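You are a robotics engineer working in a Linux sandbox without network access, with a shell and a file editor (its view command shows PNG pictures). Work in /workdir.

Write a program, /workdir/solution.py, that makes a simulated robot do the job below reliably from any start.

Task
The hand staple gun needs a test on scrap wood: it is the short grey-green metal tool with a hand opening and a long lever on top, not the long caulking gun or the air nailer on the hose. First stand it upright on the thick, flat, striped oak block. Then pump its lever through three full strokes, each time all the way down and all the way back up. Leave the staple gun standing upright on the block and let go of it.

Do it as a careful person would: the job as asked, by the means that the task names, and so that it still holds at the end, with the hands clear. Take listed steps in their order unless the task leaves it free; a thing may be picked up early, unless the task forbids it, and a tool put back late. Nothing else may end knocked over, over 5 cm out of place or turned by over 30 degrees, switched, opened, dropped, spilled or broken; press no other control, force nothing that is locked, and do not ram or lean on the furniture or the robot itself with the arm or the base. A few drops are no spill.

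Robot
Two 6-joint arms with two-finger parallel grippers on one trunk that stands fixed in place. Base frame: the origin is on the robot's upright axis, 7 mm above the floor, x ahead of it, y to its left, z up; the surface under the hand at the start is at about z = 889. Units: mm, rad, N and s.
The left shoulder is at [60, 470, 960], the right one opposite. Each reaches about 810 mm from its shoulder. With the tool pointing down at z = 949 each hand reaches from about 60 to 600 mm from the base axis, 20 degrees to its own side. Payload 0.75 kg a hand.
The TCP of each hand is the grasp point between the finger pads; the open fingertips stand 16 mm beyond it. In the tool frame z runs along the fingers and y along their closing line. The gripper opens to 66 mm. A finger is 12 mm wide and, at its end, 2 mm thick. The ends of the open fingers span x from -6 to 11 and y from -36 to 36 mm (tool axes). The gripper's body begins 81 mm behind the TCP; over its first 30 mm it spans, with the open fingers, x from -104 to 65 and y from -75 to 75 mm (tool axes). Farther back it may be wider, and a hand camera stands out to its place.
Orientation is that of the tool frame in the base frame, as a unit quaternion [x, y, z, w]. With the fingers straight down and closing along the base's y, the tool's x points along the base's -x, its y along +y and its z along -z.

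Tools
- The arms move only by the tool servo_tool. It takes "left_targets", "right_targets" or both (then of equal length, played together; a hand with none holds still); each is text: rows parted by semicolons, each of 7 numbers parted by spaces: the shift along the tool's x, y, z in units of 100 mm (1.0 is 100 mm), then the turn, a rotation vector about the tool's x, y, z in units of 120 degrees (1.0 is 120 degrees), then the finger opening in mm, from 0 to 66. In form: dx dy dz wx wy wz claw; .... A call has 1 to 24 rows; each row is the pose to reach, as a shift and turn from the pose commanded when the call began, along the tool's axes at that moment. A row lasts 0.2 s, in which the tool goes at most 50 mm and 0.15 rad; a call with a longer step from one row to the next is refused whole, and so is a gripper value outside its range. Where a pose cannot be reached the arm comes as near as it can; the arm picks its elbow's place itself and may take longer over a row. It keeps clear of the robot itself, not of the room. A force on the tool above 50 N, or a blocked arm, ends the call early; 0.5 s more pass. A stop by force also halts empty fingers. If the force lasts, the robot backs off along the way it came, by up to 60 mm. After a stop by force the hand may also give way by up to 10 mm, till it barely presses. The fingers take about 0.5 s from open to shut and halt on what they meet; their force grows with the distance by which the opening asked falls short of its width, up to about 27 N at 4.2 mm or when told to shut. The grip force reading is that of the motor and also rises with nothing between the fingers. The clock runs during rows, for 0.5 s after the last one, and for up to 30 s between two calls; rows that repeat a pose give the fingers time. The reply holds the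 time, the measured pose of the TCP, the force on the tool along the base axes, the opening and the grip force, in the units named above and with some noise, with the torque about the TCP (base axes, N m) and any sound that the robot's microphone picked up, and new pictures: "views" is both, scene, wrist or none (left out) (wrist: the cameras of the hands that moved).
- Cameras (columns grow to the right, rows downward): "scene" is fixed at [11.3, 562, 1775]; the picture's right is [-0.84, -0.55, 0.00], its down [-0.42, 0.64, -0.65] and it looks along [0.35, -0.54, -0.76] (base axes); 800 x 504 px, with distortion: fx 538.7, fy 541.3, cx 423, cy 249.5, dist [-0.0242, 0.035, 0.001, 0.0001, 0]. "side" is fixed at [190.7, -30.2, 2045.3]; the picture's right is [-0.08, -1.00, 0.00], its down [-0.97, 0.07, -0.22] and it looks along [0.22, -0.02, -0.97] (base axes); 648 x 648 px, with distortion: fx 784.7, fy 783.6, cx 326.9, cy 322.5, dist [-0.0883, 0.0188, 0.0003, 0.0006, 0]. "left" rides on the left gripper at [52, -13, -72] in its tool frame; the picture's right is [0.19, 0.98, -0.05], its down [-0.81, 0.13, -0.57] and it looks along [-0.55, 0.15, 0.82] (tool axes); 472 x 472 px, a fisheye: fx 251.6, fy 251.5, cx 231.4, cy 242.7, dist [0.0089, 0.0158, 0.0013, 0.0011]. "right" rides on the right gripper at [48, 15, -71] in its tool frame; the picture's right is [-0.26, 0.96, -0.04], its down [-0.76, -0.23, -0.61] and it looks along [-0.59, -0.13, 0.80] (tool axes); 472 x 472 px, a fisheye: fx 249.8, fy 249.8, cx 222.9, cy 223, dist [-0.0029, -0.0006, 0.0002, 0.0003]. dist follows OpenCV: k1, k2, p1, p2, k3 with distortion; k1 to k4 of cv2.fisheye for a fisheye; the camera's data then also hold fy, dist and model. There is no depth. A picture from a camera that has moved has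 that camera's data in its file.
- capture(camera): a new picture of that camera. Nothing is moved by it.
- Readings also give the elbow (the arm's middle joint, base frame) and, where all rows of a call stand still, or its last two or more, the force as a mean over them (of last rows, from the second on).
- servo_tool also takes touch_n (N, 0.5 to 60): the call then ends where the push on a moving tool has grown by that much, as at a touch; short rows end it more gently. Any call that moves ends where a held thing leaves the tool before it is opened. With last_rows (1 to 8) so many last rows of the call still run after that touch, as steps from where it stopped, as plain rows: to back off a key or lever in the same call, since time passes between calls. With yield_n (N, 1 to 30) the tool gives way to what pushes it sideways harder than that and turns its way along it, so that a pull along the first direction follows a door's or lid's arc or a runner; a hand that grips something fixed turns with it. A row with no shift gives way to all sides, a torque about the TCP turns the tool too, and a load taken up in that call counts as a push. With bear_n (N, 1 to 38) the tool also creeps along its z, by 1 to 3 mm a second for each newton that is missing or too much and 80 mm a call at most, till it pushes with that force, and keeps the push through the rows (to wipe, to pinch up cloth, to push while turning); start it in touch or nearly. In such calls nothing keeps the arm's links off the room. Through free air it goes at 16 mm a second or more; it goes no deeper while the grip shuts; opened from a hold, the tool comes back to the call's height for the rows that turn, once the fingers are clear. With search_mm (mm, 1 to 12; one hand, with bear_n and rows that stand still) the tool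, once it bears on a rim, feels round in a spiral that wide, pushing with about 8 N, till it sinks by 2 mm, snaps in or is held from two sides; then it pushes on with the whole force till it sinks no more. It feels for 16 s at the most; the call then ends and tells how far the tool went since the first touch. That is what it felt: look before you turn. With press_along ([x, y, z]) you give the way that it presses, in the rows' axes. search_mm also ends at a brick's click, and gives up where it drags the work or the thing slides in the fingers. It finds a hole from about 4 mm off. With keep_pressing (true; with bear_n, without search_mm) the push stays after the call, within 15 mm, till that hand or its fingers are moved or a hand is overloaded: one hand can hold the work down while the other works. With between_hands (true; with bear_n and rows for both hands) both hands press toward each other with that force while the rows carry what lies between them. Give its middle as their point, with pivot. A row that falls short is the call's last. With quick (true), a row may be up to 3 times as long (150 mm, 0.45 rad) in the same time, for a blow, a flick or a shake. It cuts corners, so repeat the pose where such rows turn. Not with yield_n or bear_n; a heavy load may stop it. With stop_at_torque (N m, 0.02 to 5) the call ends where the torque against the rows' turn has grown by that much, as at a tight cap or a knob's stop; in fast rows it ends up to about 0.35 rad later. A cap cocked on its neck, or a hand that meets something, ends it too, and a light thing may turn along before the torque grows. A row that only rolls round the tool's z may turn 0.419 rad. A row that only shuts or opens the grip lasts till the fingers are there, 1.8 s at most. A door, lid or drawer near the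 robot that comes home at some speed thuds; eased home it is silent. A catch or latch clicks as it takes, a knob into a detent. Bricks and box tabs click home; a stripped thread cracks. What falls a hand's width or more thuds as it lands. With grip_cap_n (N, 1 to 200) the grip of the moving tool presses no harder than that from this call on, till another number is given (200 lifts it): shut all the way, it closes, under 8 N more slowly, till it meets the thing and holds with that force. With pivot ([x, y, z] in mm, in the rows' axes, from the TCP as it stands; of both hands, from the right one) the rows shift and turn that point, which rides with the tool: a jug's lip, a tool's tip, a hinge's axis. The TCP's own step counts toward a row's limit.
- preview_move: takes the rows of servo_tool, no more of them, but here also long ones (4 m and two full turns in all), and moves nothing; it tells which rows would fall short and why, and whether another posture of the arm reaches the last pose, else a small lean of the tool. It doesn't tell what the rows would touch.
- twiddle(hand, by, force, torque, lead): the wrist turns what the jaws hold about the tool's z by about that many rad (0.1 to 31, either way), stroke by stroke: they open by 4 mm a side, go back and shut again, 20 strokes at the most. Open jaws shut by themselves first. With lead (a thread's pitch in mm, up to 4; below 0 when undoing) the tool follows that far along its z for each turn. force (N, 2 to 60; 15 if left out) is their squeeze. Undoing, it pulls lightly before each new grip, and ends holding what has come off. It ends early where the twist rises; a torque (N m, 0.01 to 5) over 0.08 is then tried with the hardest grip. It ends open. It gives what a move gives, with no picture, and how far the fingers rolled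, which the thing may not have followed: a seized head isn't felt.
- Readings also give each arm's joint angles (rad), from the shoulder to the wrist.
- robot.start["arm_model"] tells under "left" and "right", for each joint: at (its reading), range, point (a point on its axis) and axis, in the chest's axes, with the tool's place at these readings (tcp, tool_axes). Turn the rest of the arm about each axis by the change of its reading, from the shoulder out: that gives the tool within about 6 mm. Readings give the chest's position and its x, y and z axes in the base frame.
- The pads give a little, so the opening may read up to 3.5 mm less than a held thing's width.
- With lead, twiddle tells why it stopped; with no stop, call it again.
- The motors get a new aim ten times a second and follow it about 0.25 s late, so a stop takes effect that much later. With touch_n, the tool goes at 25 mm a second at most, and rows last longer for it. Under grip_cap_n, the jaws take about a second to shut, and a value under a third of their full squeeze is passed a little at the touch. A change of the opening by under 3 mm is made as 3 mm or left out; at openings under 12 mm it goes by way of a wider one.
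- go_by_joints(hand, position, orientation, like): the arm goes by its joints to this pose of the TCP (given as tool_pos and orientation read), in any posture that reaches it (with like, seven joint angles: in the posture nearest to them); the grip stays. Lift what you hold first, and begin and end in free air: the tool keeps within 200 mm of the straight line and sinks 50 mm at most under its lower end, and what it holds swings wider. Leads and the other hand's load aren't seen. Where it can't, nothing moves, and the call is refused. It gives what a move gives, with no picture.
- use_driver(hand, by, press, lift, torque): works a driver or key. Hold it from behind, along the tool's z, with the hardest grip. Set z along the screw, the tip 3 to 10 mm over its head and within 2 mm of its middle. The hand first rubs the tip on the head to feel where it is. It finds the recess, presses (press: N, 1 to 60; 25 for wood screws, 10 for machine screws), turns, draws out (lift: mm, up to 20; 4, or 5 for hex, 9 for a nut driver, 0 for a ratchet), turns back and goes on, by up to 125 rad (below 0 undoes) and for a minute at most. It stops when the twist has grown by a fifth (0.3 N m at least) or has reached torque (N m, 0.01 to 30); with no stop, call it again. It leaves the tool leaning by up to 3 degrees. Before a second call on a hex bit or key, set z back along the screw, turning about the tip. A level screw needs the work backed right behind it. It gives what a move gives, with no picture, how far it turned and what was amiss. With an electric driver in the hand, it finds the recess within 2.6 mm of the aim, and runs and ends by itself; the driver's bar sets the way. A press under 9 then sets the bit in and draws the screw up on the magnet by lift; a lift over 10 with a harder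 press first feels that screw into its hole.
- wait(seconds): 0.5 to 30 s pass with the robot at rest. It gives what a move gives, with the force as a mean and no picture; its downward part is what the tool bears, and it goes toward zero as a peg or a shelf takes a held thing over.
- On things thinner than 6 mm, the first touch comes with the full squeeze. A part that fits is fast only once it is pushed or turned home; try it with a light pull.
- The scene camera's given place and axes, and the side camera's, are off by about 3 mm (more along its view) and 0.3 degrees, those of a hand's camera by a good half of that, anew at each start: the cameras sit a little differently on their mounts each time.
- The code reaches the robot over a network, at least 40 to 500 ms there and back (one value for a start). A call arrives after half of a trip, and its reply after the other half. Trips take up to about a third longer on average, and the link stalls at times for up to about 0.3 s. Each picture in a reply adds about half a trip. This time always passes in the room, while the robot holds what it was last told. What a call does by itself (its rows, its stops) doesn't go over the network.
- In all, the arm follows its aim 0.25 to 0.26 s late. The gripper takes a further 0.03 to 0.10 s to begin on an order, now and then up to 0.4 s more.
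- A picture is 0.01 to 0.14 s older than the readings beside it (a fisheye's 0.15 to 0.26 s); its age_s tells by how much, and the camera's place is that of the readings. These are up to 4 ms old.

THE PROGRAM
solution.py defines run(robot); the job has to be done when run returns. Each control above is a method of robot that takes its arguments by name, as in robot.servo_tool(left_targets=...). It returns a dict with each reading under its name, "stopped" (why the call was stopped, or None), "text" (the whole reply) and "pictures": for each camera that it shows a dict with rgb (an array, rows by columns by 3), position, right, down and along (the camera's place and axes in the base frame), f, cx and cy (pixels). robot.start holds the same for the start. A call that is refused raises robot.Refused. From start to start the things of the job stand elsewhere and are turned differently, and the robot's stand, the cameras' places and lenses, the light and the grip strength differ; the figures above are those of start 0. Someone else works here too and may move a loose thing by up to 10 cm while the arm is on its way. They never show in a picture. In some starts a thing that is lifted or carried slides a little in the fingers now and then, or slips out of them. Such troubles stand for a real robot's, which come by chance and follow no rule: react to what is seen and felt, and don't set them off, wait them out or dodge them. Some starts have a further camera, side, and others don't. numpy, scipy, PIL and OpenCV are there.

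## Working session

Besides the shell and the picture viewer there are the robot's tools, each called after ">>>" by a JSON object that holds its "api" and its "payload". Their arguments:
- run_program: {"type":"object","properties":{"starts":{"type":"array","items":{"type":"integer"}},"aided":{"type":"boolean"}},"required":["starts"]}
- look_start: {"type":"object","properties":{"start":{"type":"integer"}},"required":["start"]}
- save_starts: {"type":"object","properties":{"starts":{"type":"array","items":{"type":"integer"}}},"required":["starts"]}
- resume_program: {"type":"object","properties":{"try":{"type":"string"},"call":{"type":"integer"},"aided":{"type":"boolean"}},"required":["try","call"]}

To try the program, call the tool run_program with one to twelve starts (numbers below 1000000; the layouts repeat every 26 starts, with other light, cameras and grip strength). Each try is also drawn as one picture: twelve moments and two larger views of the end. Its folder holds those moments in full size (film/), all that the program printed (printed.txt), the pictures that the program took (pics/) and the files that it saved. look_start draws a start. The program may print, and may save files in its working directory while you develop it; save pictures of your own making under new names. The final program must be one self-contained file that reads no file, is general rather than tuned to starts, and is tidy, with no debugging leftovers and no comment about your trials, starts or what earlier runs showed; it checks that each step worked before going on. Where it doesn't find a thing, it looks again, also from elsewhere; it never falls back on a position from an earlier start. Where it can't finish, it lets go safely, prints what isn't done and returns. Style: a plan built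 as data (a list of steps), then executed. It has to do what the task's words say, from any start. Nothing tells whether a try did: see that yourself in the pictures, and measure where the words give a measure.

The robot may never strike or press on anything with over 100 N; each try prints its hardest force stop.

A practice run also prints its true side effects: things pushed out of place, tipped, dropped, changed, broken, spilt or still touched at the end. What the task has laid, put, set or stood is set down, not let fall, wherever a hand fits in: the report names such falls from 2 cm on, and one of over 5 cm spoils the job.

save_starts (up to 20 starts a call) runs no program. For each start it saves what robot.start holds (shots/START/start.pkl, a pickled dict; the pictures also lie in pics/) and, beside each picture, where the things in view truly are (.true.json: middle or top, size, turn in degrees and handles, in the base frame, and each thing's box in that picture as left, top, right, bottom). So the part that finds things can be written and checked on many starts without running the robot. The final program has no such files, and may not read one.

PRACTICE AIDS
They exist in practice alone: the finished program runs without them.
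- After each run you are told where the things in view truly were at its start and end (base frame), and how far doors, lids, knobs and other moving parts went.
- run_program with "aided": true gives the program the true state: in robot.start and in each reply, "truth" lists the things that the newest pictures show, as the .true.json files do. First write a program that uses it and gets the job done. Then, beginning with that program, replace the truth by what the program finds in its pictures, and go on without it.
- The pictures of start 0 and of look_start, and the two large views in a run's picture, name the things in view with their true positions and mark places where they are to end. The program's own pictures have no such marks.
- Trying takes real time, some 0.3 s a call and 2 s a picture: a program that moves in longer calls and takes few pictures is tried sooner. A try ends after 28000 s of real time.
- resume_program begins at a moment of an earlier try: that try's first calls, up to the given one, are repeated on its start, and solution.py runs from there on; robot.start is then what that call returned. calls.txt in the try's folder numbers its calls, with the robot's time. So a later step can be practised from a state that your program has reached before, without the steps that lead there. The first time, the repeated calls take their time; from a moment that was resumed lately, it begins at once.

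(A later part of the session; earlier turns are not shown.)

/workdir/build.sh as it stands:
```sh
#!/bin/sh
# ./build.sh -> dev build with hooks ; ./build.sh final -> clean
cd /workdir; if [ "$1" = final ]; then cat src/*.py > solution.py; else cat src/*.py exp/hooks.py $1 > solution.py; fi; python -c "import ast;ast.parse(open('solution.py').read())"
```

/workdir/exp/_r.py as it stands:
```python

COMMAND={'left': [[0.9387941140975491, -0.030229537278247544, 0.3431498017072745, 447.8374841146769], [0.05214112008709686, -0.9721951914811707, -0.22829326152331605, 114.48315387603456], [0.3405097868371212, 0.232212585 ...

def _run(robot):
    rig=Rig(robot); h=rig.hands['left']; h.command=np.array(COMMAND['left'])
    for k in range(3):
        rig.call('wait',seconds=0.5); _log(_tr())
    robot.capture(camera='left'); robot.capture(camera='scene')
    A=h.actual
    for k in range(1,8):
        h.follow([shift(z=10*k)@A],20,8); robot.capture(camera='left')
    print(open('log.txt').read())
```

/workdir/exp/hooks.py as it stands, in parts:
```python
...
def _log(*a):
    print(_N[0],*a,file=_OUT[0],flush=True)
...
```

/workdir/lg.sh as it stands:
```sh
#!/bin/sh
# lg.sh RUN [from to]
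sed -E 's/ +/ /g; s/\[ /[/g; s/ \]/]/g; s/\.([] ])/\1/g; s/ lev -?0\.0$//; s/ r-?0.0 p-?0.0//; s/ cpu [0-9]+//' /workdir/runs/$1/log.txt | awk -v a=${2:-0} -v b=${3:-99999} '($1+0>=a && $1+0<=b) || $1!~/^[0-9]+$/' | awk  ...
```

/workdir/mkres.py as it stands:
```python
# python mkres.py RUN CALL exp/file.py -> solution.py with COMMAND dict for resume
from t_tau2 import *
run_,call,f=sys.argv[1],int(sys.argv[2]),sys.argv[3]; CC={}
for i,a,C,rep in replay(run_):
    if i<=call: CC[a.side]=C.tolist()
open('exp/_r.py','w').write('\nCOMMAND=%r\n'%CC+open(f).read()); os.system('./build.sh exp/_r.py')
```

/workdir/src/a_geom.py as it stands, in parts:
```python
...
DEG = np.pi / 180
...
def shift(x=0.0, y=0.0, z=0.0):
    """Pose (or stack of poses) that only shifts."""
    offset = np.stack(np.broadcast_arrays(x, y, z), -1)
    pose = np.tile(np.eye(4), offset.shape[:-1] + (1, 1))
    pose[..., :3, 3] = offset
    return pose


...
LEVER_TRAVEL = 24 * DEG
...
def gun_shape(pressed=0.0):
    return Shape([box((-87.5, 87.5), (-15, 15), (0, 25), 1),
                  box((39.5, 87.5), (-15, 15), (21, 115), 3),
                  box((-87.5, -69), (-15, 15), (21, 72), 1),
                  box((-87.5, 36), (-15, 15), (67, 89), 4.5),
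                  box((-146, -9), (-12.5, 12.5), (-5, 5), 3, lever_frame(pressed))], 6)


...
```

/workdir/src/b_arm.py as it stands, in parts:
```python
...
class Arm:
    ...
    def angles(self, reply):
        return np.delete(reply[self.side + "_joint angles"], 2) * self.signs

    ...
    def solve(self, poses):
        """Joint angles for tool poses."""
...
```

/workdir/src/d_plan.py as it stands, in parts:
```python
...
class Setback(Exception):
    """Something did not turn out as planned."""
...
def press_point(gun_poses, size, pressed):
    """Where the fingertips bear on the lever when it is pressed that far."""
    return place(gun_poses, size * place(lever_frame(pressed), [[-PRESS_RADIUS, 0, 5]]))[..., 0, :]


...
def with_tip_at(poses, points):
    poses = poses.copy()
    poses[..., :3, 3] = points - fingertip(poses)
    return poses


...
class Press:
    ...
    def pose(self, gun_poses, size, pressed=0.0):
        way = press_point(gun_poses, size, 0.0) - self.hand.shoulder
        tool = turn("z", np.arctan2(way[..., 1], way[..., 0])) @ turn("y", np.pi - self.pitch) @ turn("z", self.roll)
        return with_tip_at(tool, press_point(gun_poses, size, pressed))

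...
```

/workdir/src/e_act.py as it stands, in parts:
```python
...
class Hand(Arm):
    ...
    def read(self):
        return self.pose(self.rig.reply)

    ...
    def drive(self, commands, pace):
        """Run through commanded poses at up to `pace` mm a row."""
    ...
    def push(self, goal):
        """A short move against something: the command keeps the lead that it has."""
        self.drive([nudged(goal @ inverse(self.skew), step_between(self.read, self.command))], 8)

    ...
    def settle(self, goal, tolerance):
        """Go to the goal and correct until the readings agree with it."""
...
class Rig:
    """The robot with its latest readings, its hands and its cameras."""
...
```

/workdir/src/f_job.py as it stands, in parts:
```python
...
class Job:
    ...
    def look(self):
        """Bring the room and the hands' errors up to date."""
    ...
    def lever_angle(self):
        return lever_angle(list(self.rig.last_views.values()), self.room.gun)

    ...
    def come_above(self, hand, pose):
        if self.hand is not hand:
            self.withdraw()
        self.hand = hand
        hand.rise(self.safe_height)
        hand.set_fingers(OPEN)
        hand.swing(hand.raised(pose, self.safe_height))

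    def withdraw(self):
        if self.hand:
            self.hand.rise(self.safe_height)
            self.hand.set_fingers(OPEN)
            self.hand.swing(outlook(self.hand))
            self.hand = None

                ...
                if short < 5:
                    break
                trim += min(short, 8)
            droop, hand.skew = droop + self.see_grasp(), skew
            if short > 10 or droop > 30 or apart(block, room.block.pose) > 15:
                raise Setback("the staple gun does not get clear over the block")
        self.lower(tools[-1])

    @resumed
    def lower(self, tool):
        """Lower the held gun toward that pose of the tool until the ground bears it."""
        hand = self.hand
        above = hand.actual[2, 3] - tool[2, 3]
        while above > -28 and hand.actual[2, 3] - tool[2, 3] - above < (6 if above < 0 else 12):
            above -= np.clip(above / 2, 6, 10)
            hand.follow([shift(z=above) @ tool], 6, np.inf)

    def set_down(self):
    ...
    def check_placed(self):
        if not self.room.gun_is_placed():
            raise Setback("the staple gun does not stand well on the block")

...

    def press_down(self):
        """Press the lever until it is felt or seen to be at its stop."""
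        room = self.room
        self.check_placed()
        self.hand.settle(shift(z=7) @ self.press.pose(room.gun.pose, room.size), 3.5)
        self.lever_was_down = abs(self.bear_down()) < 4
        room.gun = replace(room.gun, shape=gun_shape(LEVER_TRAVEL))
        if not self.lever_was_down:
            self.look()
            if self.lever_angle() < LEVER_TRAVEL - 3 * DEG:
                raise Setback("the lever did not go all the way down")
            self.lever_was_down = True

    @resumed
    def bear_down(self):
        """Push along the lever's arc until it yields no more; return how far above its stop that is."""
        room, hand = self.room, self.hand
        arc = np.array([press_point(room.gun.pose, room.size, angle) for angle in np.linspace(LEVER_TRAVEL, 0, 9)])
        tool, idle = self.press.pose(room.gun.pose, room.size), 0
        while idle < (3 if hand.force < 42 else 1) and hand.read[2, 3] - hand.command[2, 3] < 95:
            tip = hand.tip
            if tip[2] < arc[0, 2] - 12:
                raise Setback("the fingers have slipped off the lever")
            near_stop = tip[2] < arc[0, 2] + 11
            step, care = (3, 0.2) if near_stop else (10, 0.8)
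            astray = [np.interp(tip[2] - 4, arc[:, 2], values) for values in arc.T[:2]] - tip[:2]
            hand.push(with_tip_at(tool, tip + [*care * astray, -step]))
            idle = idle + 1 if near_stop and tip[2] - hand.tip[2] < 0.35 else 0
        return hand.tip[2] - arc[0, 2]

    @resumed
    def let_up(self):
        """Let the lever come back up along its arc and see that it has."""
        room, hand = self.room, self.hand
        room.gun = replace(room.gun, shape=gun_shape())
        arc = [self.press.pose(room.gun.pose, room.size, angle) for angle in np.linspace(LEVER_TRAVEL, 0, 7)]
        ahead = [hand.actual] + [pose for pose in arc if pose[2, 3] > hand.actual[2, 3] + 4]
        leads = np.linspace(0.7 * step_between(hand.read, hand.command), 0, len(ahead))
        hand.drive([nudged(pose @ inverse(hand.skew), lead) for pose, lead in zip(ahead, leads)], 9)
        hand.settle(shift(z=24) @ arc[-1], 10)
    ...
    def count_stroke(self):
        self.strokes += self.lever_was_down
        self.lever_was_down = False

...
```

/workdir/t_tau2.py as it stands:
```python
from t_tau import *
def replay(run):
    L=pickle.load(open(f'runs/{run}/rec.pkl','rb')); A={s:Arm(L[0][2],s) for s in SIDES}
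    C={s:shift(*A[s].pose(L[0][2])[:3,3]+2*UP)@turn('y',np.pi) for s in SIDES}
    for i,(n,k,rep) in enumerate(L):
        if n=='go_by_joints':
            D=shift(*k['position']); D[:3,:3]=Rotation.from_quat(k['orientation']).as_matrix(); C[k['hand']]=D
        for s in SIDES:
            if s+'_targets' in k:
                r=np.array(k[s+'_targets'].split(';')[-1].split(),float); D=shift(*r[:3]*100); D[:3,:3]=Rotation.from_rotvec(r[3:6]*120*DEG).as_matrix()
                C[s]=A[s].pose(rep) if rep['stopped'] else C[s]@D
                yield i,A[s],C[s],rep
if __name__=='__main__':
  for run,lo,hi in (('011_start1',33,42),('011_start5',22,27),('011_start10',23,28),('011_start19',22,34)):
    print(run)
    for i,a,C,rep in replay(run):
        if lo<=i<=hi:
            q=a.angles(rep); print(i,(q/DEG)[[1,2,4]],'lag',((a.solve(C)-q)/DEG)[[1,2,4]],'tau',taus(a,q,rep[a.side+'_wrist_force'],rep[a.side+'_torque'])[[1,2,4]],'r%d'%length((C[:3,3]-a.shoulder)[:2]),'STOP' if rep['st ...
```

```bash
cd /workdir && cat > exp/e21.py <<'E'

def _run(robot):
    rig=Rig(robot); h=rig.hands['right']; h.command=np.array(COMMAND['right'])
    for k in range(3):
        rig.call('wait',seconds=0.7); _log(rig.reply['right_wrist_force'])
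    with suppress(Setback):
      for k in range(16):
        h.drive([shift(z=-2.5)@h.command],8); _log('lag',((h.solve(h.command)-h.angles(rig.reply))/DEG)[[1,2,4]],(h.angles(rig.reply)/DEG)[[1,2,4]])
E
python mkres.py 019_start7 286 exp/e21.py
```

```text
(no output)
```

>>> {"api": "resume_program", "payload": {"try": "019_start7", "call": 286, "aided": true}}

```text
start 7: the program ran to its end; ended at 468 s after 23 calls; force stops 0; side effects: stapler tipped; the hand isn't clear of stapler lever; picture: runs/020_start7/film.png
truly, at the start (base frame, mm): staple gun middle [470.0, 102.0, 1026.0], turned 26.0 degrees; oak worktop offcut middle [440.0, -208.0, 985.0], turned -120.0 degrees; staple gun lever middle [444.0, 89.0, 1108.0], turned to -0.0 degrees (shut 0.0, open 24.0); caulking gun middle [626.0, 512.0, 988.0], turned 2.0 degrees; nailer magazine middle [640.0, -398.0, 1008.0], slid to 0.0 (shut 0.0, open 117.0); nailer magazine catch middle [678.0, -468.0, 1008.0], slid to -0.0 (shut 0.0, open 3.0); nailer safety nose middle [613.0, -253.0, 997.0], slid to -0.0 (shut 0.0, open 9.0); caulking gun trigger middle [647.0, 623.0, 985.0], turned to -0.0 degrees (shut 0.0, open 24.0); caulking gun rod middle [570.0, 757.0, 993.0], slid to 0.0 (shut 0.0, open 144.0)
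truly, at the end (base frame, mm): staple gun middle [436.0, -271.0, 1022.0], turned 150.0 degrees; oak worktop offcut middle [440.0, -208.0, 985.0], turned -120.0 degrees; staple gun lever middle [502.0, -215.0, 1022.0], turned to -0.0 degrees (shut 0.0, open 24.0); nailer safety nose middle [613.0, -253.0, 997.0], slid to -0.0 (shut 0.0, open 9.0); nailer magazine middle [640.0, -398.0, 1008.0], slid to 0.0 (shut 0.0, open 117.0); nailer trigger middle [715.0, -324.0, 997.0], slid to -0.0 (shut 0.0, open 7.0); brad nailer middle [709.0, -363.0, 997.0], turned -179.0 degrees; nailer magazine catch middle [678.0, -468.0, 1008.0], slid to -0.0 (shut 0.0, open 3.0); plywood shelf middle [674.0, 104.0, 1033.0], turned -108.0 degrees; shelf cradle middle [674.0, 104.0, 998.0], turned -108.0 degrees; air coupler collar middle [739.0, -489.0, 997.0], slid to -0.0 (shut 0.0, open 6.0); marking bench drawer middle [534.0, 37.0, 753.0], slid to 0.0 (shut 0.0, open 341.0); air hose coupler middle [738.0, -504.0, 997.0], turned 100.0 degrees; nozzle cap middle [581.0, 327.0, 994.0], turned 2.0 degrees
truly, parts that move: staple gun lever turns from 0 (shut) to 24 (open) degrees: -0 at the start, -0 to 20.1 on the way, -0 at the end; nailer magazine slides from 0 (shut) to 117 (open) mm: 0 at the start, 0 to 0 on the way, 0 at the end; nailer magazine catch slides from 0 (shut) to 3 (open) mm: -0 at the start, -0 to -0 on the way, -0 at the end; nailer safety nose slides from 0 (shut) to 9 (open) mm: -0 at the start, -0 to -0 on the way, -0 at the end; caulking gun trigger turns from 0 (shut) to 24 (open) degrees: -0 at the start, -0 to -0 on the way, -0 at the end; caulking gun rod slides from 0 (shut) to 144 (open) mm: 0 at the start, 0 to 0 on the way, 0 at the end; marking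 bench drawer slides from 0 (shut) to 341 (open) mm: 0 at the start, 0 to 0 on the way, 0 at the end; nailer trigger slides from 0 (shut) to 7 (open) mm: -0 at the start, -0 to -0 on the way, -0 at the end
```

```bash
cd /workdir && ./build.sh; ./lg.sh 020_start7 | sed -E 's/\| T.* lev/lev/' | cut -c1-90 | paste -sd' ' | sed 's/ \([0-9]*\) mv r/\n\1/g'
```

```text
1 [6.0, 4.3, 27.1] 2 [6.2, 3.7, 27.4] 3 [5.8, 4.6, 27.4]
4 z1144.6 d235 L-27 F16,2,30 g66 lev 19.6 4 lag [1.8 1.2 1.2] [8.8 70.8 62.3]
5 z1118.1 d239 L-3 F1,-3,-3 g66 | T [437 -259 1054] y157.0 t71 5 lag [0.3 0.1 0.3] [10.2 72.5 62.7]
6 z1109.1 d241 L2 F5,-1,8 g66 | T [436 -271 1022] y150.0 t90 6 lag [-0.2 -0.1 -0.3] [10.7 73.2 62.8]
7 z1105.4 d242 L3 F6,0,8 g66  7 lag [-0.3 -0.2 -0.3] [10.7 73.9 62.3]
8 z1104.6 d243 L2 F4,0,8 g66  8 lag [-0.3 0.2 -0.4] [10.7 74.1 61.9]
9 z1100.4 d244 L3 F5,0,9 g66  9 lag [-0.4 -0 -0.3] [10.7 74.8 61.3]
10 z1098.0 d244 L3 F5,0,7 g66  10 lag [-0.4 0 -0.4] [10.7 75.3 60.9]
11 z1094.8 d246 L4 F6,0,7 g66  11 lag [-0.5 0.1 -0.4] [10.7 75.8 60.4]
12 z1091.4 d247 L5 F5,0,9 g66  12 lag [-0.5 0 -0.3] [10.7 76.4 59.8]
13 z1089.9 d247 L4 F5,0,8 g66  13 lag [-0.5 0.1 -0.4] [10.7 76.8 59.4]
14 z1086.7 d248 L5 F6,0,8 g66  14 lag [-0.5 0 -0.4] [10.7 77.4 58.9]
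15 z1084.4 d249 L4 F6,0,7 g66  15 lag [-0.6 0.1 -0.4] [10.7 77.8 58.5]
16 z1082.1 d250 L4 F7,0,8 g66  16 lag [-0.6 0.2 -0.4] [10.7 78.2 58]
17 z1077.6 d251 L6 F9,0,8 g66  17 lag [-0.6 -0.1 -0.4] [10.7 79 57.5]
18 z1075.3 d252 L6 F7,0,7 g66  18 lag [-0.6 -0 -0.3] [10.7 79.4 56.9]
19 z1071.7 d253 L7 F9,0,7 g66  19 lag [-0.6 -0.2 -0.2] [10.7 80.1 56.4]
```

```bash
cd /workdir && sed -i "s/h.command=np.array(COMMAND\['right'\])/h.command=np.array(COMMAND['right']); h.opening=0/" exp/e21.py && python mkres.py 019_start7 286 exp/e21.py
```

```text
(no output)
```

>>> {"api": "resume_program", "payload": {"try": "019_start7", "call": 286, "aided": true}}

```text
start 7: the program ran to its end; ended at 464 s after 19 calls; force stops 1, the hardest at 50 N; side effects: stapler lever is still touched; picture: runs/021_start7/film.png
truly, at the start (base frame, mm): staple gun middle [470.0, 102.0, 1026.0], turned 26.0 degrees; oak worktop offcut middle [440.0, -208.0, 985.0], turned -120.0 degrees; staple gun lever middle [444.0, 89.0, 1108.0], turned to -0.0 degrees (shut 0.0, open 24.0); caulking gun middle [626.0, 512.0, 988.0], turned 2.0 degrees; nailer magazine middle [640.0, -398.0, 1008.0], slid to 0.0 (shut 0.0, open 117.0); nailer magazine catch middle [678.0, -468.0, 1008.0], slid to -0.0 (shut 0.0, open 3.0); nailer safety nose middle [613.0, -253.0, 997.0], slid to -0.0 (shut 0.0, open 9.0); caulking gun trigger middle [647.0, 623.0, 985.0], turned to -0.0 degrees (shut 0.0, open 24.0); caulking gun rod middle [570.0, 757.0, 993.0], slid to 0.0 (shut 0.0, open 144.0)
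truly, at the end (base frame, mm): staple gun middle [436.0, -218.0, 1067.0], turned -156.0 degrees; oak worktop offcut middle [441.0, -208.0, 985.0], turned -120.0 degrees; staple gun lever middle [467.0, -205.0, 1129.0], turned to 13.6 degrees (shut 0.0, open 24.0); nailer safety nose middle [613.0, -253.0, 997.0], slid to -0.0 (shut 0.0, open 9.0); nailer magazine middle [640.0, -398.0, 1008.0], slid to 0.0 (shut 0.0, open 117.0); nailer trigger middle [715.0, -324.0, 997.0], slid to -0.0 (shut 0.0, open 7.0); brad nailer middle [709.0, -363.0, 997.0], turned -179.0 degrees; plywood shelf middle [674.0, 104.0, 1033.0], turned -108.0 degrees; nailer magazine catch middle [678.0, -468.0, 1008.0], slid to -0.0 (shut 0.0, open 3.0); shelf cradle middle [674.0, 104.0, 998.0], turned -108.0 degrees; air coupler collar middle [739.0, -489.0, 997.0], slid to -0.0 (shut 0.0, open 6.0); air hose coupler middle [738.0, -504.0, 997.0], turned 100.0 degrees; nozzle cap middle [581.0, 327.0, 994.0], turned 2.0 degrees
truly, parts that move: staple gun lever turns from 0 (shut) to 24 (open) degrees: -0 at the start, -0 to 24 on the way, 13.6 at the end; nailer magazine slides from 0 (shut) to 117 (open) mm: 0 at the start, 0 to 0 on the way, 0 at the end; nailer magazine catch slides from 0 (shut) to 3 (open) mm: -0 at the start, -0 to -0 on the way, -0 at the end; nailer safety nose slides from 0 (shut) to 9 (open) mm: -0 at the start, -0 to -0 on the way, -0 at the end; caulking gun trigger turns from 0 (shut) to 24 (open) degrees: -0 at the start, -0 to -0 on the way, -0 at the end; caulking gun rod slides from 0 (shut) to 144 (open) mm: 0 at the start, 0 to 0 on the way, 0 at the end; nailer trigger slides from 0 (shut) to 7 (open) mm: -0 at the start, -0 to -0 on the way, -0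 at the end; air coupler collar slides from 0 (shut) to 6 (open) mm: -0 at the start, -0 to -0 on the way, -0 at the end
15 right 1 (right 50 N (the readings are f
```

```bash
cd /workdir && ./build.sh; ./lg.sh 021_start7 | sed -E 's/\| T.* lev/lev/' | cut -c1-90 | paste -sd' ' | sed 's/ \([0-9]*\) mv r/\n\1/g'
```

```text
1 [5.5, 4.2, 26.9] 2 [5.5, 4.3, 27.4] 3 [4.9, 4.8, 26.9]
4 z1143.6 d236 L-26 F14,0,33 g0 lev 21.0 4 lag [1.9 1.2 0.4] [8.7 70.8 63.1]
5 z1141.8 d237 L-27 F13,1,34 g0 lev 21.8 5 lag [2 1.2 0.4] [8.6 71.4 62.6]
6 z1140.7 d237 L-28 F12,0,35 g0 lev 22.3 6 lag [2 1.3 0.4] [8.5 71.8 62.1]
7 z1138.7 d239 L-29 F13,1,36 g0 lev 23.1 7 lag [2.1 1.3 0.5] [8.3 72.4 61.5]
8 z1138.5 d239 L-31 F10,0,35 g0 lev 23.2 8 lag [2.1 1.8 0.2] [8.3 72.5 61.3]
9 z1136.7 d240 L-32 F11,0,37 g0 lev 24.0 9 lag [2.1 1.7 0.3] [8.2 73.1 60.7]
10 z1136.7 d241 L-34 F12,0,39 g0  10 lag [2.3 1.7 0.4] [8 73.6 60.1]
11 z1136.6 d241 L-37 F13,0,41 g0 lev 24.0 11 lag [2.5 1.8 0.5] [7.8 74 59.5]
12 z1136.4 d242 L-39 F13,0,43 g0 lev 24.0 12 lag [2.6 2.1 0.5] [7.6 74.3 59]
13 z1136.4 d243 L-42 F16,0,44 g0  13 lag [2.9 2 0.7] [7.3 74.9 58.3]
14 z1136.5 d243 L-44 F22,0,44 g0  14 lag [2.9 2.1 1.4] [7.3 75.3 57.1] 15 !! SETBACK in drive the right arm did not get there: stopped in row 1 (right hand): the
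15 z1159.0 d242 L0 F-3,0,10 g2 lev 14.0
```

```bash
cd /workdir; python - <<'E'
p='src/f_job.py'; s=open(p).read()
def sub(a,b,new):
    global s
    i=s.index(a); j=s.index(b,i) if b else len(s)
    s=s[:i]+new+s[j:]
sub("    def press_down(self):","    @resumed\n    def let_up",'''    def press_down(self):
        """Press the lever until it is felt and seen to be at its stop."""
        room = self.room
        self.check_placed()
        self.hand.settle(shift(z=7) @ self.press.pose(room.gun.pose, room.size), 3.5)
        room.gun = replace(room.gun, shape=gun_shape(LEVER_TRAVEL))
        for _ in range(4):
            try:
                self.bear_down()
            except Stopped:
                if self.lever_was_down:
                    break
                continue
            self.look()
            if self.lever_angle() > LEVER_TRAVEL - 3 * DEG:
                self.lever_was_down = True
                break
        if not self.lever_was_down:
            raise Setback("the lever did not go all the way down")

    def bear_down(self):
        """Push along the lever's arc, and near its end straight down, until it yields no more."""
        room, hand = self.room, self.hand
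        arc = np.array([press_point(room.gun.pose, room.size, angle) for angle in np.linspace(LEVER_TRAVEL, 0, 9)])
        tool, idle = self.press.pose(room.gun.pose, room.size), 0
        while idle < np.clip((47 - hand.force) / 2.5, 1, 5):
            tip = hand.tip
            to_go = tip[2] - arc[0, 2]
            if to_go < -14 or hand.read[2, 3] - hand.command[2, 3] > 100:
                raise Setback("the fingers are not on the lever")
            if to_go > 11:
                astray = [np.interp(tip[2] - 4, arc[:, 2], values) for values in arc.T[:2]] - tip[:2]
                hand.push(with_tip_at(tool, tip + [*0.8 * astray, -10 if hand.force < 33 else -5]))
            else:
                hand.drive([shift(z=-3) @ hand.command], 8)
                idle = idle + 1 if tip[2] - hand.tip[2] < 0.4 else 0
                self.lever_was_down |= bool(idle and hand.force > 38 and abs(to_go) < 7)

''')
s=s.replace('''        self.withdraw()
        self.count_stroke()''','''        self.withdraw()
        self.count_stroke()''')
open(p,'w').write(s)
E
./build.sh
```

```text
(no output)
```

>>> {"api": "run_program", "payload": {"starts": [118,119,120,121,122,123,124,125,126,127,128,129], "aided": true}}

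```text
start 118: the program ran to its end; ended at 296 s after 213 calls; force stops 0; side effects: none; picture: runs/022_start118/film.png
truly, at the start (base frame, mm): staple gun middle [551.0, 302.0, 854.0], turned 52.0 degrees; oak worktop offcut middle [448.0, -43.0, 817.0], turned -66.0 degrees; staple gun lever middle [535.0, 281.0, 928.0], turned to -0.0 degrees (shut 0.0, open 24.0); nozzle cap middle [552.0, 445.0, 825.0], turned 6.0 degrees; nailer safety nose middle [633.0, -87.0, 828.0], slid to -0.0 (shut 0.0, open 8.0)
truly, at the end (base frame, mm): staple gun middle [452.0, -12.0, 891.0], turned 118.0 degrees; oak worktop offcut middle [448.0, -43.0, 817.0], turned -66.0 degrees; staple gun lever middle [464.0, -35.0, 965.0], turned to -0.0 degrees (shut 0.0, open 24.0)
truly, parts that move: staple gun lever turns from 0 (shut) to 24 (open) degrees: -0 at the start, -0 to 24 on the way, -0 at the end; nailer safety nose slides from 0 (shut) to 8 (open) mm: -0 at the start, -0 to -0 on the way, -0 at the end; nailer magazine slides from 0 (shut) to 106 (open) mm: 0 at the start, 0 to 0 on the way, 0 at the end; nailer magazine catch slides from 0 (shut) to 3 (open) mm: -0 at the start, -0 to -0 on the way, -0 at the end; work light battery release button slides from 0 (shut) to 3 (open) mm: -0 at the start, -0 to -0 on the way, -0 at the end; marking bench drawer slides from 0 (shut) to 308 (open) mm: 0 at the start, 0 to 0 on the way, 0 at the end; iron heat dial turns from 0 (shut) to 270 (open) degrees: 0 at the start, 0 to 0 on the way, 0 at the end; caulking gun trigger turns from 0 (shut) to 24 (open) degrees: -0 at the start, -0 to -0 on the way, -0 at the end

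start 119: the program ran to its end; ended at 219 s after 221 calls; force stops 0; side effects: none; picture: runs/022_start119/film.png
truly, at the start (base frame, mm): 
truly, at the end (base frame, mm): staple gun middle [443.0, -448.0, 1073.0], turned 162.0 degrees; oak worktop offcut middle [440.0, -457.0, 992.0], turned 125.0 degrees; staple gun lever middle [471.0, -457.0, 1154.0], turned to -0.0 degrees (shut 0.0, open 24.0); caulking gun middle [556.0, 399.0, 994.0], turned 24.0 degrees; caulking gun rod middle [414.0, 605.0, 1000.0], slid to 0.0 (shut 0.0, open 143.0); caulking gun trigger middle [535.0, 509.0, 992.0], turned to -0.0 degrees (shut 0.0, open 24.0); nailer safety nose middle [620.0, -360.0, 1004.0], slid to -0.0 (shut 0.0, open 8.0)
truly, parts that move: staple gun lever turns from 0 (shut) to 24 (open) degrees: -0 at the start, -0 to 24 on the way, -0 at the end; caulking gun rod slides from 0 (shut) to 143 (open) mm: 0 at the start, 0 to 0 on the way, 0 at the end; caulking gun trigger turns from 0 (shut) to 24 (open) degrees: -0 at the start, -0 to -0 on the way, -0 at the end; nailer safety nose slides from 0 (shut) to 8 (open) mm: -0 at the start, -0 to -0 on the way, -0 at the end; marking bench drawer slides from 0 (shut) to 339 (open) mm: 0 at the start, 0 to 0 on the way, 0 at the end; nailer trigger slides from 0 (shut) to 7 (open) mm: -0 at the start, -0 to -0 on the way, -0 at the end; nailer magazine slides from 0 (shut) to 117 (open) mm: 0 at the start, 0 to 0 on the way, 0 at the end; nailer magazine catch slides from 0 (shut) to 3 (open) mm: -0 at the start, -0 to -0 on the way, -0 at the end

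start 120: the program ran to its end; ended at 252 s after 237 calls; force stops 0; side effects: none; picture: runs/022_start120/film.png
truly, at the start (base frame, mm): staple gun middle [483.0, 6.0, 1058.0], turned 44.0 degrees; oak worktop offcut middle [510.0, -358.0, 1017.0], turned 7.0 degrees; staple gun lever middle [462.0, -14.0, 1139.0], turned to -0.0 degrees (shut 0.0, open 24.0); caulking gun middle [649.0, 424.0, 1019.0], turned -1.0 degrees; caulking gun rod middle [605.0, 672.0, 1025.0], slid to 0.0 (shut 0.0, open 143.0); nozzle cap middle [595.0, 242.0, 1025.0], turned -1.0 degrees; caulking gun trigger middle [675.0, 534.0, 1016.0], turned to -0.0 degrees (shut 0.0, open 24.0); nailer safety nose middle [693.0, -335.0, 1029.0], slid to -0.0 (shut 0.0, open 9.0); tile wedge middle [468.0, 525.0, 756.0], turned -19.0 degrees; nailer magazine middle [732.0, -477.0, 1039.0], slid to 0.0 (shut 0.0, open 117.0); brad box middle [448.0, 621.0, 764.0], turned -92.0 degrees
truly, at the end (base frame, mm): staple gun middle [502.0, -316.0, 1098.0], turned 7.0 degrees; oak worktop offcut middle [510.0, -358.0, 1017.0], turned 7.0 degrees; staple gun lever middle [473.0, -319.0, 1180.0], turned to -0.0 degrees (shut 0.0, open 24.0); caulking gun middle [649.0, 424.0, 1019.0], turned -1.0 degrees; nozzle cap middle [595.0, 242.0, 1025.0], turned -1.0 degrees
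truly, parts that move: staple gun lever turns from 0 (shut) to 24 (open) degrees: -0 at the start, -0 to 24 on the way, -0 at the end; caulking gun rod slides from 0 (shut) to 143 (open) mm: 0 at the start, 0 to 0 on the way, 0 at the end; caulking gun trigger turns from 0 (shut) to 24 (open) degrees: -0 at the start, -0 to -0 on the way, -0 at the end; nailer safety nose slides from 0 (shut) to 9 (open) mm: -0 at the start, -0 to -0 on the way, -0 at the end; nailer magazine slides from 0 (shut) to 117 (open) mm: 0 at the start, 0 to 0 on the way, 0 at the end; marking bench drawer slides from 0 (shut) to 340 (open) mm: 0 at the start, 0 to 0 on the way, 0 at the end; nailer trigger slides from 0 (shut) to 7 (open) mm: -0 at the start, -0 to -0 on the way, -0 at the end; nailer magazine catch slides from 0 (shut) to 3 (open) mm: -0 at the start, -0 to -0 on the way, -0 at the end

start 121: the program ran to its end; ended at 237 s after 208 calls; force stops 0; side effects: none; picture: runs/022_start121/film.png
truly, at the start (base frame, mm): staple gun middle [505.0, 235.0, 834.0], turned -57.0 degrees; oak worktop offcut middle [501.0, -65.0, 798.0], turned -95.0 degrees; staple gun lever middle [491.0, 256.0, 904.0], turned to -0.0 degrees (shut 0.0, open 24.0); caulking gun middle [594.0, 531.0, 800.0], turned 30.0 degrees; nozzle cap middle [633.0, 371.0, 805.0], turned 29.0 degrees; caulking gun trigger middle [565.0, 624.0, 797.0], turned to -0.0 degrees (shut 0.0, open 24.0); caulking gun rod middle [453.0, 697.0, 805.0], slid to 0.0 (shut 0.0, open 124.0); plywood shelf middle [688.0, 211.0, 835.0], turned -43.0 degrees; nailer safety nose middle [624.0, -133.0, 808.0], slid to -0.0 (shut 0.0, open 7.0)
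truly, at the end (base frame, mm): staple gun middle [501.0, -44.0, 868.0], turned -59.0 degrees; oak worktop offcut middle [501.0, -63.0, 798.0], turned -95.0 degrees; staple gun lever middle [488.0, -22.0, 939.0], turned to -0.0 degrees (shut 0.0, open 24.0)
truly, parts that move: staple gun lever turns from 0 (shut) to 24 (open) degrees: -0 at the start, -0 to 24 on the way, -0 at the end; caulking gun trigger turns from 0 (shut) to 24 (open) degrees: -0 at the start, -0 to -0 on the way, -0 at the end; caulking gun rod slides from 0 (shut) to 124 (open) mm: 0 at the start, 0 to 0 on the way, 0 at the end; nailer safety nose slides from 0 (shut) to 7 (open) mm: -0 at the start, -0 to -0 on the way, -0 at the end; marking bench drawer slides from 0 (shut) to 294 (open) mm: 0 at the start, 0 to 0 on the way, 0 at the end; nailer trigger slides from 0 (shut) to 6 (open) mm: -0 at the start, -0 to -0 on the way, -0 at the end; nailer magazine slides from 0 (shut) to 101 (open) mm: 0 at the start, 0 to 0 on the way, 0 at the end; nailer magazine catch slides from 0 (shut) to 3 (open) mm: -0 at the start, -0 to -0 on the way, -0 at the end

start 122: the program ran to its end; ended at 275 s after 258 calls; force stops 0; side effects: none; picture: runs/022_start122/film.png
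truly, at the start (base frame, mm): staple gun middle [536.0, 127.0, 1020.0], turned 130.0 degrees; oak worktop offcut middle [400.0, -225.0, 980.0], turned 54.0 degrees; staple gun lever middle [554.0, 105.0, 1099.0], turned to -0.0 degrees (shut 0.0, open 24.0); caulking gun middle [613.0, 489.0, 982.0], turned -7.0 degrees; nozzle cap middle [543.0, 318.0, 988.0], turned -7.0 degrees; nailer magazine middle [601.0, -406.0, 1001.0], slid to 0.0 (shut 0.0, open 114.0); nailer magazine catch middle [637.0, -475.0, 1001.0], slid to -0.0 (shut 0.0, open 3.0); nailer safety nose middle [577.0, -266.0, 991.0], slid to -0.0 (shut 0.0, open 8.0); caulking gun trigger middle [649.0, 593.0, 979.0], turned to -0.0 degrees (shut 0.0, open 24.0); caulking gun rod middle [595.0, 734.0, 987.0], slid to 0.0 (shut 0.0, open 140.0); air coupler collar middle [696.0, -498.0, 991.0], slid to -0.0 (shut 0.0, open 6.0); air hose coupler middle [695.0, -512.0, 991.0], turned 98.0 degrees; nailer trigger middle [676.0, -336.0, 991.0], slid to -0.0 (shut 0.0, open 7.0); brad nailer middle [669.0, -374.0, 991.0], turned 176.0 degrees; samples bench drawer middle [464.0, -519.0, 751.0], slid to 0.0 (shut 0.0, open 332.0)
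truly, at the end (base frame, mm): staple gun middle [406.0, -231.0, 1059.0], turned -160.0 degrees; oak worktop offcut middle [401.0, -224.0, 980.0], turned 54.0 degrees; staple gun lever middle [432.0, -222.0, 1138.0], turned to -0.0 degrees (shut 0.0, open 24.0); nozzle cap middle [543.0, 318.0, 988.0], turned -7.0 degrees; nailer magazine middle [601.0, -406.0, 1001.0], slid to 0.0 (shut 0.0, open 114.0); nailer safety nose middle [577.0, -266.0, 991.0], slid to -0.0 (shut 0.0, open 8.0); caulking gun middle [613.0, 489.0, 982.0], turned -7.0 degrees
truly, parts that move: staple gun lever turns from 0 (shut) to 24 (open) degrees: -0 at the start, -0 to 24 on the way, -0 at the end; nailer magazine slides from 0 (shut) to 114 (open) mm: 0 at the start, 0 to 0 on the way, 0 at the end; nailer magazine catch slides from 0 (shut) to 3 (open) mm: -0 at the start, -0 to -0 on the way, -0 at the end; nailer safety nose slides from 0 (shut) to 8 (open) mm: -0 at the start, -0 to -0 on the way, -0 at the end; caulking gun trigger turns from 0 (shut) to 24 (open) degrees: -0 at the start, -0 to -0 on the way, -0 at the end; caulking gun rod slides from 0 (shut) to 140 (open) mm: 0 at the start, 0 to 0 on the way, 0 at the end; air coupler collar slides from 0 (shut) to 6 (open) mm: -0 at the start, -0 to -0 on the way, -0 at the end; nailer trigger slides from 0 (shut) to 7 (open) mm: -0 at the start, -0 to -0 on the way, -0 at the end

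start 123: the program ran to its end; ended at 352 s after 266 calls; force stops 5, the hardest at 50 N; side effects: none; picture: runs/022_start123/film.png
truly, at the start (base frame, mm): staple gun middle [538.0, 74.0, 862.0], turned -11.0 degrees; oak worktop offcut middle [448.0, -239.0, 825.0], turned -105.0 degrees; staple gun lever middle [513.0, 79.0, 935.0], turned to -0.0 degrees (shut 0.0, open 24.0); nailer safety nose middle [601.0, -210.0, 836.0], slid to -0.0 (shut 0.0, open 8.0)
truly, at the end (base frame, mm): staple gun middle [448.0, -233.0, 898.0], turned 39.0 degrees; oak worktop offcut middle [448.0, -239.0, 825.0], turned -105.0 degrees; staple gun lever middle [427.0, -249.0, 971.0], turned to -0.0 degrees (shut 0.0, open 24.0)
truly, parts that move: staple gun lever turns from 0 (shut) to 24 (open) degrees: -0 at the start, -0 to 24 on the way, -0 at the end; nailer safety nose slides from 0 (shut) to 8 (open) mm: -0 at the start, -0 to -0 on the way, -0 at the end; marking bench drawer slides from 0 (shut) to 304 (open) mm: 0 at the start, 0 to 0 on the way, 0 at the end; nailer trigger slides from 0 (shut) to 7 (open) mm: -0 at the start, -0 to -0 on the way, -0 at the end; nailer magazine slides from 0 (shut) to 105 (open) mm: 0 at the start, 0 to 0 on the way, 0 at the end; nailer magazine catch slides from 0 (shut) to 3 (open) mm: -0 at the start, -0 to -0 on the way, -0 at the end; air coupler collar slides from 0 (shut) to 6 (open) mm: -0 at the start, -0 to -0 on the way, -0 at the end; samples bench drawer slides from 0 (shut) to 304 (open) mm: 0 at the start, 0 to 0 on the way, 0 at the end
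180 right 1 (right 50 N (the readings are f / 209 right 1 (right 50 N (the readings are f / 214 right 1 (right 50 N (the readings are f / 243 right 1 (right 50 N (the readings are f / 251 right 1 (right 50 N (the readings are f

start 124: the program ran to its end; ended at 158 s after 124 calls; force stops 0; side effects: none; picture: runs/022_start124/film.png
truly, at the start (base frame, mm): staple gun middle [542.0, 221.0, 1054.0], turned 125.0 degrees; oak worktop offcut middle [470.0, -161.0, 1014.0], turned 98.0 degrees; staple gun lever middle [559.0, 197.0, 1136.0], turned to -0.0 degrees (shut 0.0, open 24.0); nozzle cap middle [552.0, 428.0, 1022.0], turned 10.0 degrees; caulking gun middle [569.0, 617.0, 1016.0], turned 10.0 degrees; caulking gun trigger middle [574.0, 730.0, 1013.0], turned to -0.0 degrees (shut 0.0, open 24.0); nailer magazine middle [664.0, -283.0, 1036.0], slid to 0.0 (shut 0.0, open 117.0); nailer magazine catch middle [708.0, -350.0, 1036.0], slid to -0.0 (shut 0.0, open 3.0); caulking gun rod middle [478.0, 852.0, 1021.0], slid to 0.0 (shut 0.0, open 144.0)
truly, at the end (base frame, mm): staple gun middle [425.0, -136.0, 1095.0], turned 111.0 degrees; oak worktop offcut middle [470.0, -161.0, 1014.0], turned 98.0 degrees; staple gun lever middle [435.0, -163.0, 1176.0], turned to -0.0 degrees (shut 0.0, open 24.0)
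truly, parts that move: staple gun lever turns from 0 (shut) to 24 (open) degrees: -0 at the start, -0 to -0 on the way, -0 at the end; caulking gun trigger turns from 0 (shut) to 24 (open) degrees: -0 at the start, -0 to -0 on the way, -0 at the end; nailer magazine slides from 0 (shut) to 117 (open) mm: 0 at the start, 0 to 0 on the way, 0 at the end; nailer magazine catch slides from 0 (shut) to 3 (open) mm: -0 at the start, -0 to -0 on the way, -0 at the end; caulking gun rod slides from 0 (shut) to 144 (open) mm: 0 at the start, 0 to 0 on the way, 0 at the end; marking bench drawer slides from 0 (shut) to 340 (open) mm: 0 at the start, 0 to 0 on the way, 0 at the end; nailer safety nose slides from 0 (shut) to 9 (open) mm: -0 at the start, -0 to -0 on the way, -0 at the end; nailer trigger slides from 0 (shut) to 7 (open) mm: -0 at the start, -0 to -0 on the way, -0 at the end
Not done: the left arm did not get there: out of reach. The staple gun was last seen standing on the block; 0 of 3 strokes were made.
96 left arm out of reach / 97 left arm out of reach / 98 left arm out of reach / 99 left arm out of reach / 100 left arm out of reach / 101 left arm out of reach / 102 left arm out of reach / 103 left arm out of reach / 104 left arm out of reach / 105 left arm out of reach / 106 left arm out of reach / 107 left arm out of reach / 109 left arm out of reach / 110 left arm out of reach / 111 left arm

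start 125: the program ran to its end; ended at 237 s after 233 calls; force stops 0; side effects: none; picture: runs/022_start125/film.png
truly, at the start (base frame, mm): staple gun middle [493.0, 253.0, 933.0], turned 2.0 degrees; oak worktop offcut middle [539.0, -41.0, 897.0], turned 88.0 degrees; staple gun lever middle [467.0, 252.0, 1006.0], turned to -0.0 degrees (shut 0.0, open 24.0); work light battery middle [-56.0, -674.0, 987.0], turned 140.0 degrees
truly, at the end (base frame, mm): staple gun middle [515.0, -35.0, 969.0], turned 101.0 degrees; oak worktop offcut middle [539.0, -41.0, 897.0], turned 88.0 degrees; staple gun lever middle [520.0, -60.0, 1042.0], turned to -0.0 degrees (shut 0.0, open 24.0)
truly, parts that move: staple gun lever turns from 0 (shut) to 24 (open) degrees: -0 at the start, -0 to 24 on the way, -0 at the end; caulking gun rod slides from 0 (shut) to 128 (open) mm: 0 at the start, 0 to 0 on the way, 0 at the end; caulking gun trigger turns from 0 (shut) to 24 (open) degrees: -0 at the start, -0 to -0 on the way, -0 at the end; marking bench drawer slides from 0 (shut) to 303 (open) mm: 0 at the start, 0 to 0 on the way, 0 at the end; nailer safety nose slides from 0 (shut) to 8 (open) mm: -0 at the start, -0 to -0 on the way, -0 at the end; nailer trigger slides from 0 (shut) to 7 (open) mm: -0 at the start, -0 to -0 on the way, -0 at the end; nailer magazine slides from 0 (shut) to 104 (open) mm: 0 at the start, 0 to 0 on the way, 0 at the end; nailer magazine catch slides from 0 (shut) to 3 (open) mm: -0 at the start, -0 to -0 on the way, -0 at the end

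start 126: the program ran to its end; ended at 280 s after 260 calls; force stops 0; side effects: none; picture: runs/022_start126/film.png
truly, at the start (base frame, mm): staple gun middle [653.0, 114.0, 928.0], turned 78.0 degrees; oak worktop offcut middle [501.0, -238.0, 887.0], turned 98.0 degrees; staple gun lever middle [647.0, 85.0, 1009.0], turned to -0.0 degrees (shut 0.0, open 24.0); caulking gun rod middle [472.0, 657.0, 895.0], slid to 0.0 (shut 0.0, open 143.0)
truly, at the end (base frame, mm): staple gun middle [509.0, -251.0, 968.0], turned 134.0 degrees; oak worktop offcut middle [501.0, -238.0, 887.0], turned 98.0 degrees; staple gun lever middle [529.0, -272.0, 1049.0], turned to -0.0 degrees (shut 0.0, open 24.0)
truly, parts that move: staple gun lever turns from 0 (shut) to 24 (open) degrees: -0 at the start, -0 to 24 on the way, -0 at the end; caulking gun rod slides from 0 (shut) to 143 (open) mm: 0 at the start, 0 to 0 on the way, 0 at the end; marking bench drawer slides from 0 (shut) to 338 (open) mm: 0 at the start, 0 to 0 on the way, 0 at the end; nailer safety nose slides from 0 (shut) to 8 (open) mm: -0 at the start, -0 to -0 on the way, -0 at the end; iron heat dial turns from 0 (shut) to 270 (open) degrees: 0 at the start, 0 to 0 on the way, 0 at the end; nailer magazine slides from 0 (shut) to 116 (open) mm: 0 at the start, 0 to 0 on the way, 0 at the end; nailer trigger slides from 0 (shut) to 7 (open) mm: -0 at the start, -0 to -0 on the way, -0 at the end; nailer magazine catch slides from 0 (shut) to 3 (open) mm: -0 at the start, -0 to -0 on the way, -0 at the end

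start 127: the program ran to its end; ended at 298 s after 256 calls; force stops 1, the hardest at 50 N; side effects: none; picture: runs/022_start127/film.png
truly, at the start (base frame, mm): staple gun middle [644.0, 231.0, 924.0], turned 92.0 degrees; oak worktop offcut middle [510.0, -197.0, 885.0], turned -92.0 degrees; staple gun lever middle [645.0, 202.0, 1004.0], turned to -0.0 degrees (shut 0.0, open 24.0)
truly, at the end (base frame, mm): staple gun middle [499.0, -209.0, 964.0], turned 127.0 degrees; oak worktop offcut middle [510.0, -197.0, 885.0], turned -92.0 degrees; staple gun lever middle [517.0, -231.0, 1043.0], turned to -0.0 degrees (shut 0.0, open 24.0)
truly, parts that move: staple gun lever turns from 0 (shut) to 24 (open) degrees: -0 at the start, -0 to 6.6 on the way, -0 at the end; caulking gun trigger turns from 0 (shut) to 24 (open) degrees: -0 at the start, -0 to -0 on the way, -0 at the end; iron heat dial turns from 0 (shut) to 270 (open) degrees: 0 at the start, 0 to 0 on the way, 0 at the end; marking bench drawer slides from 0 (shut) to 331 (open) mm: 0 at the start, 0 to 0 on the way, 0 at the end; nailer safety nose slides from 0 (shut) to 8 (open) mm: -0 at the start, -0 to -0 on the way, -0 at the end; nailer magazine slides from 0 (shut) to 114 (open) mm: 0 at the start, 0 to 0 on the way, 0 at the end; nailer magazine catch slides from 0 (shut) to 3 (open) mm: -0 at the start, -0 to -0 on the way, -0 at the end; nailer trigger slides from 0 (shut) to 7 (open) mm: -0 at the start, -0 to -0 on the way, -0 at the end
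240 right 1 (right 50 N (the readings are f

start 128: the program ran to its end; ended at 220 s after 199 calls; force stops 0; side effects: none; picture: runs/022_start128/film.png
truly, at the start (base frame, mm): staple gun middle [406.0, 206.0, 976.0], turned -129.0 degrees; oak worktop offcut middle [381.0, -158.0, 935.0], turned 92.0 degrees; staple gun lever middle [424.0, 228.0, 1059.0], turned to -0.0 degrees (shut 0.0, open 24.0); nozzle cap middle [556.0, 451.0, 943.0], turned -9.0 degrees; nailer magazine middle [609.0, -297.0, 957.0], slid to 0.0 (shut 0.0, open 118.0); nailer magazine catch middle [644.0, -369.0, 957.0], slid to -0.0 (shut 0.0, open 3.0); caulking gun middle [636.0, 626.0, 937.0], turned -9.0 degrees
truly, at the end (base frame, mm): staple gun middle [372.0, -131.0, 1017.0], turned 141.0 degrees; oak worktop offcut middle [381.0, -158.0, 935.0], turned 92.0 degrees; staple gun lever middle [395.0, -150.0, 1100.0], turned to -0.0 degrees (shut 0.0, open 24.0); nozzle cap middle [556.0, 451.0, 943.0], turned -9.0 degrees
truly, parts that move: staple gun lever turns from 0 (shut) to 24 (open) degrees: -0 at the start, -0 to 24 on the way, -0 at the end; nailer magazine slides from 0 (shut) to 118 (open) mm: 0 at the start, 0 to 0 on the way, 0 at the end; nailer magazine catch slides from 0 (shut) to 3 (open) mm: -0 at the start, -0 to -0 on the way, -0 at the end; nailer safety nose slides from 0 (shut) to 9 (open) mm: -0 at the start, -0 to -0 on the way, -0 at the end; marking bench drawer slides from 0 (shut) to 345 (open) mm: 0 at the start, 0 to 0 on the way, 0 at the end; nailer trigger slides from 0 (shut) to 8 (open) mm: -0 at the start, -0 to -0 on the way, -0 at the end; air coupler collar slides from 0 (shut) to 6 (open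) mm: -0 at the start, -0 to -0 on the way, -0 at the end; samples bench drawer slides from 0 (shut) to 345 (open) mm: 0 at the start, 0 to 0 on the way, 0 at the end

start 129: the program ran to its end; ended at 414 s after 305 calls; force stops 0; side effects: none; picture: runs/022_start129/film.png
truly, at the start (base frame, mm): staple gun middle [499.0, 169.0, 923.0], turned -137.0 degrees; oak worktop offcut middle [477.0, -163.0, 883.0], turned 2.0 degrees; staple gun lever middle [520.0, 189.0, 1002.0], turned to -0.0 degrees (shut 0.0, open 24.0)
truly, at the end (base frame, mm): staple gun middle [493.0, -187.0, 962.0], turned -163.0 degrees; oak worktop offcut middle [478.0, -163.0, 883.0], turned 2.0 degrees; staple gun lever middle [520.0, -179.0, 1041.0], turned to -0.0 degrees (shut 0.0, open 24.0)
truly, parts that move: staple gun lever turns from 0 (shut) to 24 (open) degrees: -0 at the start, -0 to 24 on the way, -0 at the end; caulking gun rod slides from 0 (shut) to 139 (open) mm: 0 at the start, 0 to 0 on the way, 0 at the end; caulking gun trigger turns from 0 (shut) to 24 (open) degrees: -0 at the start, -0 to -0 on the way, -0 at the end; nailer safety nose slides from 0 (shut) to 8 (open) mm: -0 at the start, -0 to -0 on the way, -0 at the end; marking bench drawer slides from 0 (shut) to 331 (open) mm: 62.2 at the start, 62.2 to 62.2 on the way, 62.2 at the end; nailer trigger slides from 0 (shut) to 7 (open) mm: -0 at the start, -0 to -0 on the way, -0 at the end; nailer magazine slides from 0 (shut) to 114 (open) mm: 0 at the start, 0 to 0 on the way, 0 at the end; nailer magazine catch slides from 0 (shut) to 3 (open) mm: -0 at the start, -0 to -0 on the way, -0 at the end
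75 slide there is no clear way for gun / 83 slide there is no clear way for gun
```

```bash
cd /workdir && python chk.py '022*' | cut -c1-220
```

```text
022_start118 t294 peaks [24.0, 24.0, 24.0] F44 margin 13 tilt end 0 max 2 hi 58 takes 1 surveys 1 side 
022_start119 t218 peaks [24.0, 24.0, 24.0] F45 margin 30 tilt end 0 max 3 hi 68 takes 1 surveys 1 side 
022_start120 t251 peaks [24.0, 24.0, 24.0] F44 margin 42 tilt end 0 max 1 hi 55 takes 2 surveys 1 side 
022_start121 t236 peaks [24.0, 24.0, 24.0] F45 margin 27 tilt end 0 max 1 hi 56 takes 1 surveys 1 side 
022_start122 t274 peaks [24.0, 24.0, 24.0] F46 margin 31 tilt end 0 max 5 hi 58 takes 2 surveys 1 side 
022_start123 t349 peaks [24.0, 24.0, 24.0] F47 margin 33 tilt end 0 max 3 hi 60 takes 2 surveys 1 side 
022_start124 t158 peaks [] F0 margin 12 tilt end 0 max 4 hi 54 takes 1 surveys 7 side 
022_start125 t236 peaks [24.0, 24.0, 24.0] F48 margin 33 tilt end 0 max 2 hi 56 takes 2 surveys 1 side 
022_start126 t279 peaks [24.0, 24.0, 24.0] F47 margin 32 tilt end 0 max 17 hi 59 takes 2 surveys 1 side [(32, 'plywood shel', 19), (32, 'shelf cradle', 19)]
022_start127 t297 peaks [6.6, 5.6, 5.5] F0 margin 23 tilt end 0 max 10 hi 60 takes 2 surveys 1 side [(142, 'staple gun', 14)]
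022_start128 t219 peaks [24.0, 24.0, 24.0] F43 margin 17 tilt end 0 max 3 hi 61 takes 1 surveys 1 side 
022_start129 t413 peaks [24.0, 24.0, 24.0] F46 margin 28 tilt end 0 max 2 hi 60 takes 3 surveys 2 side 
```

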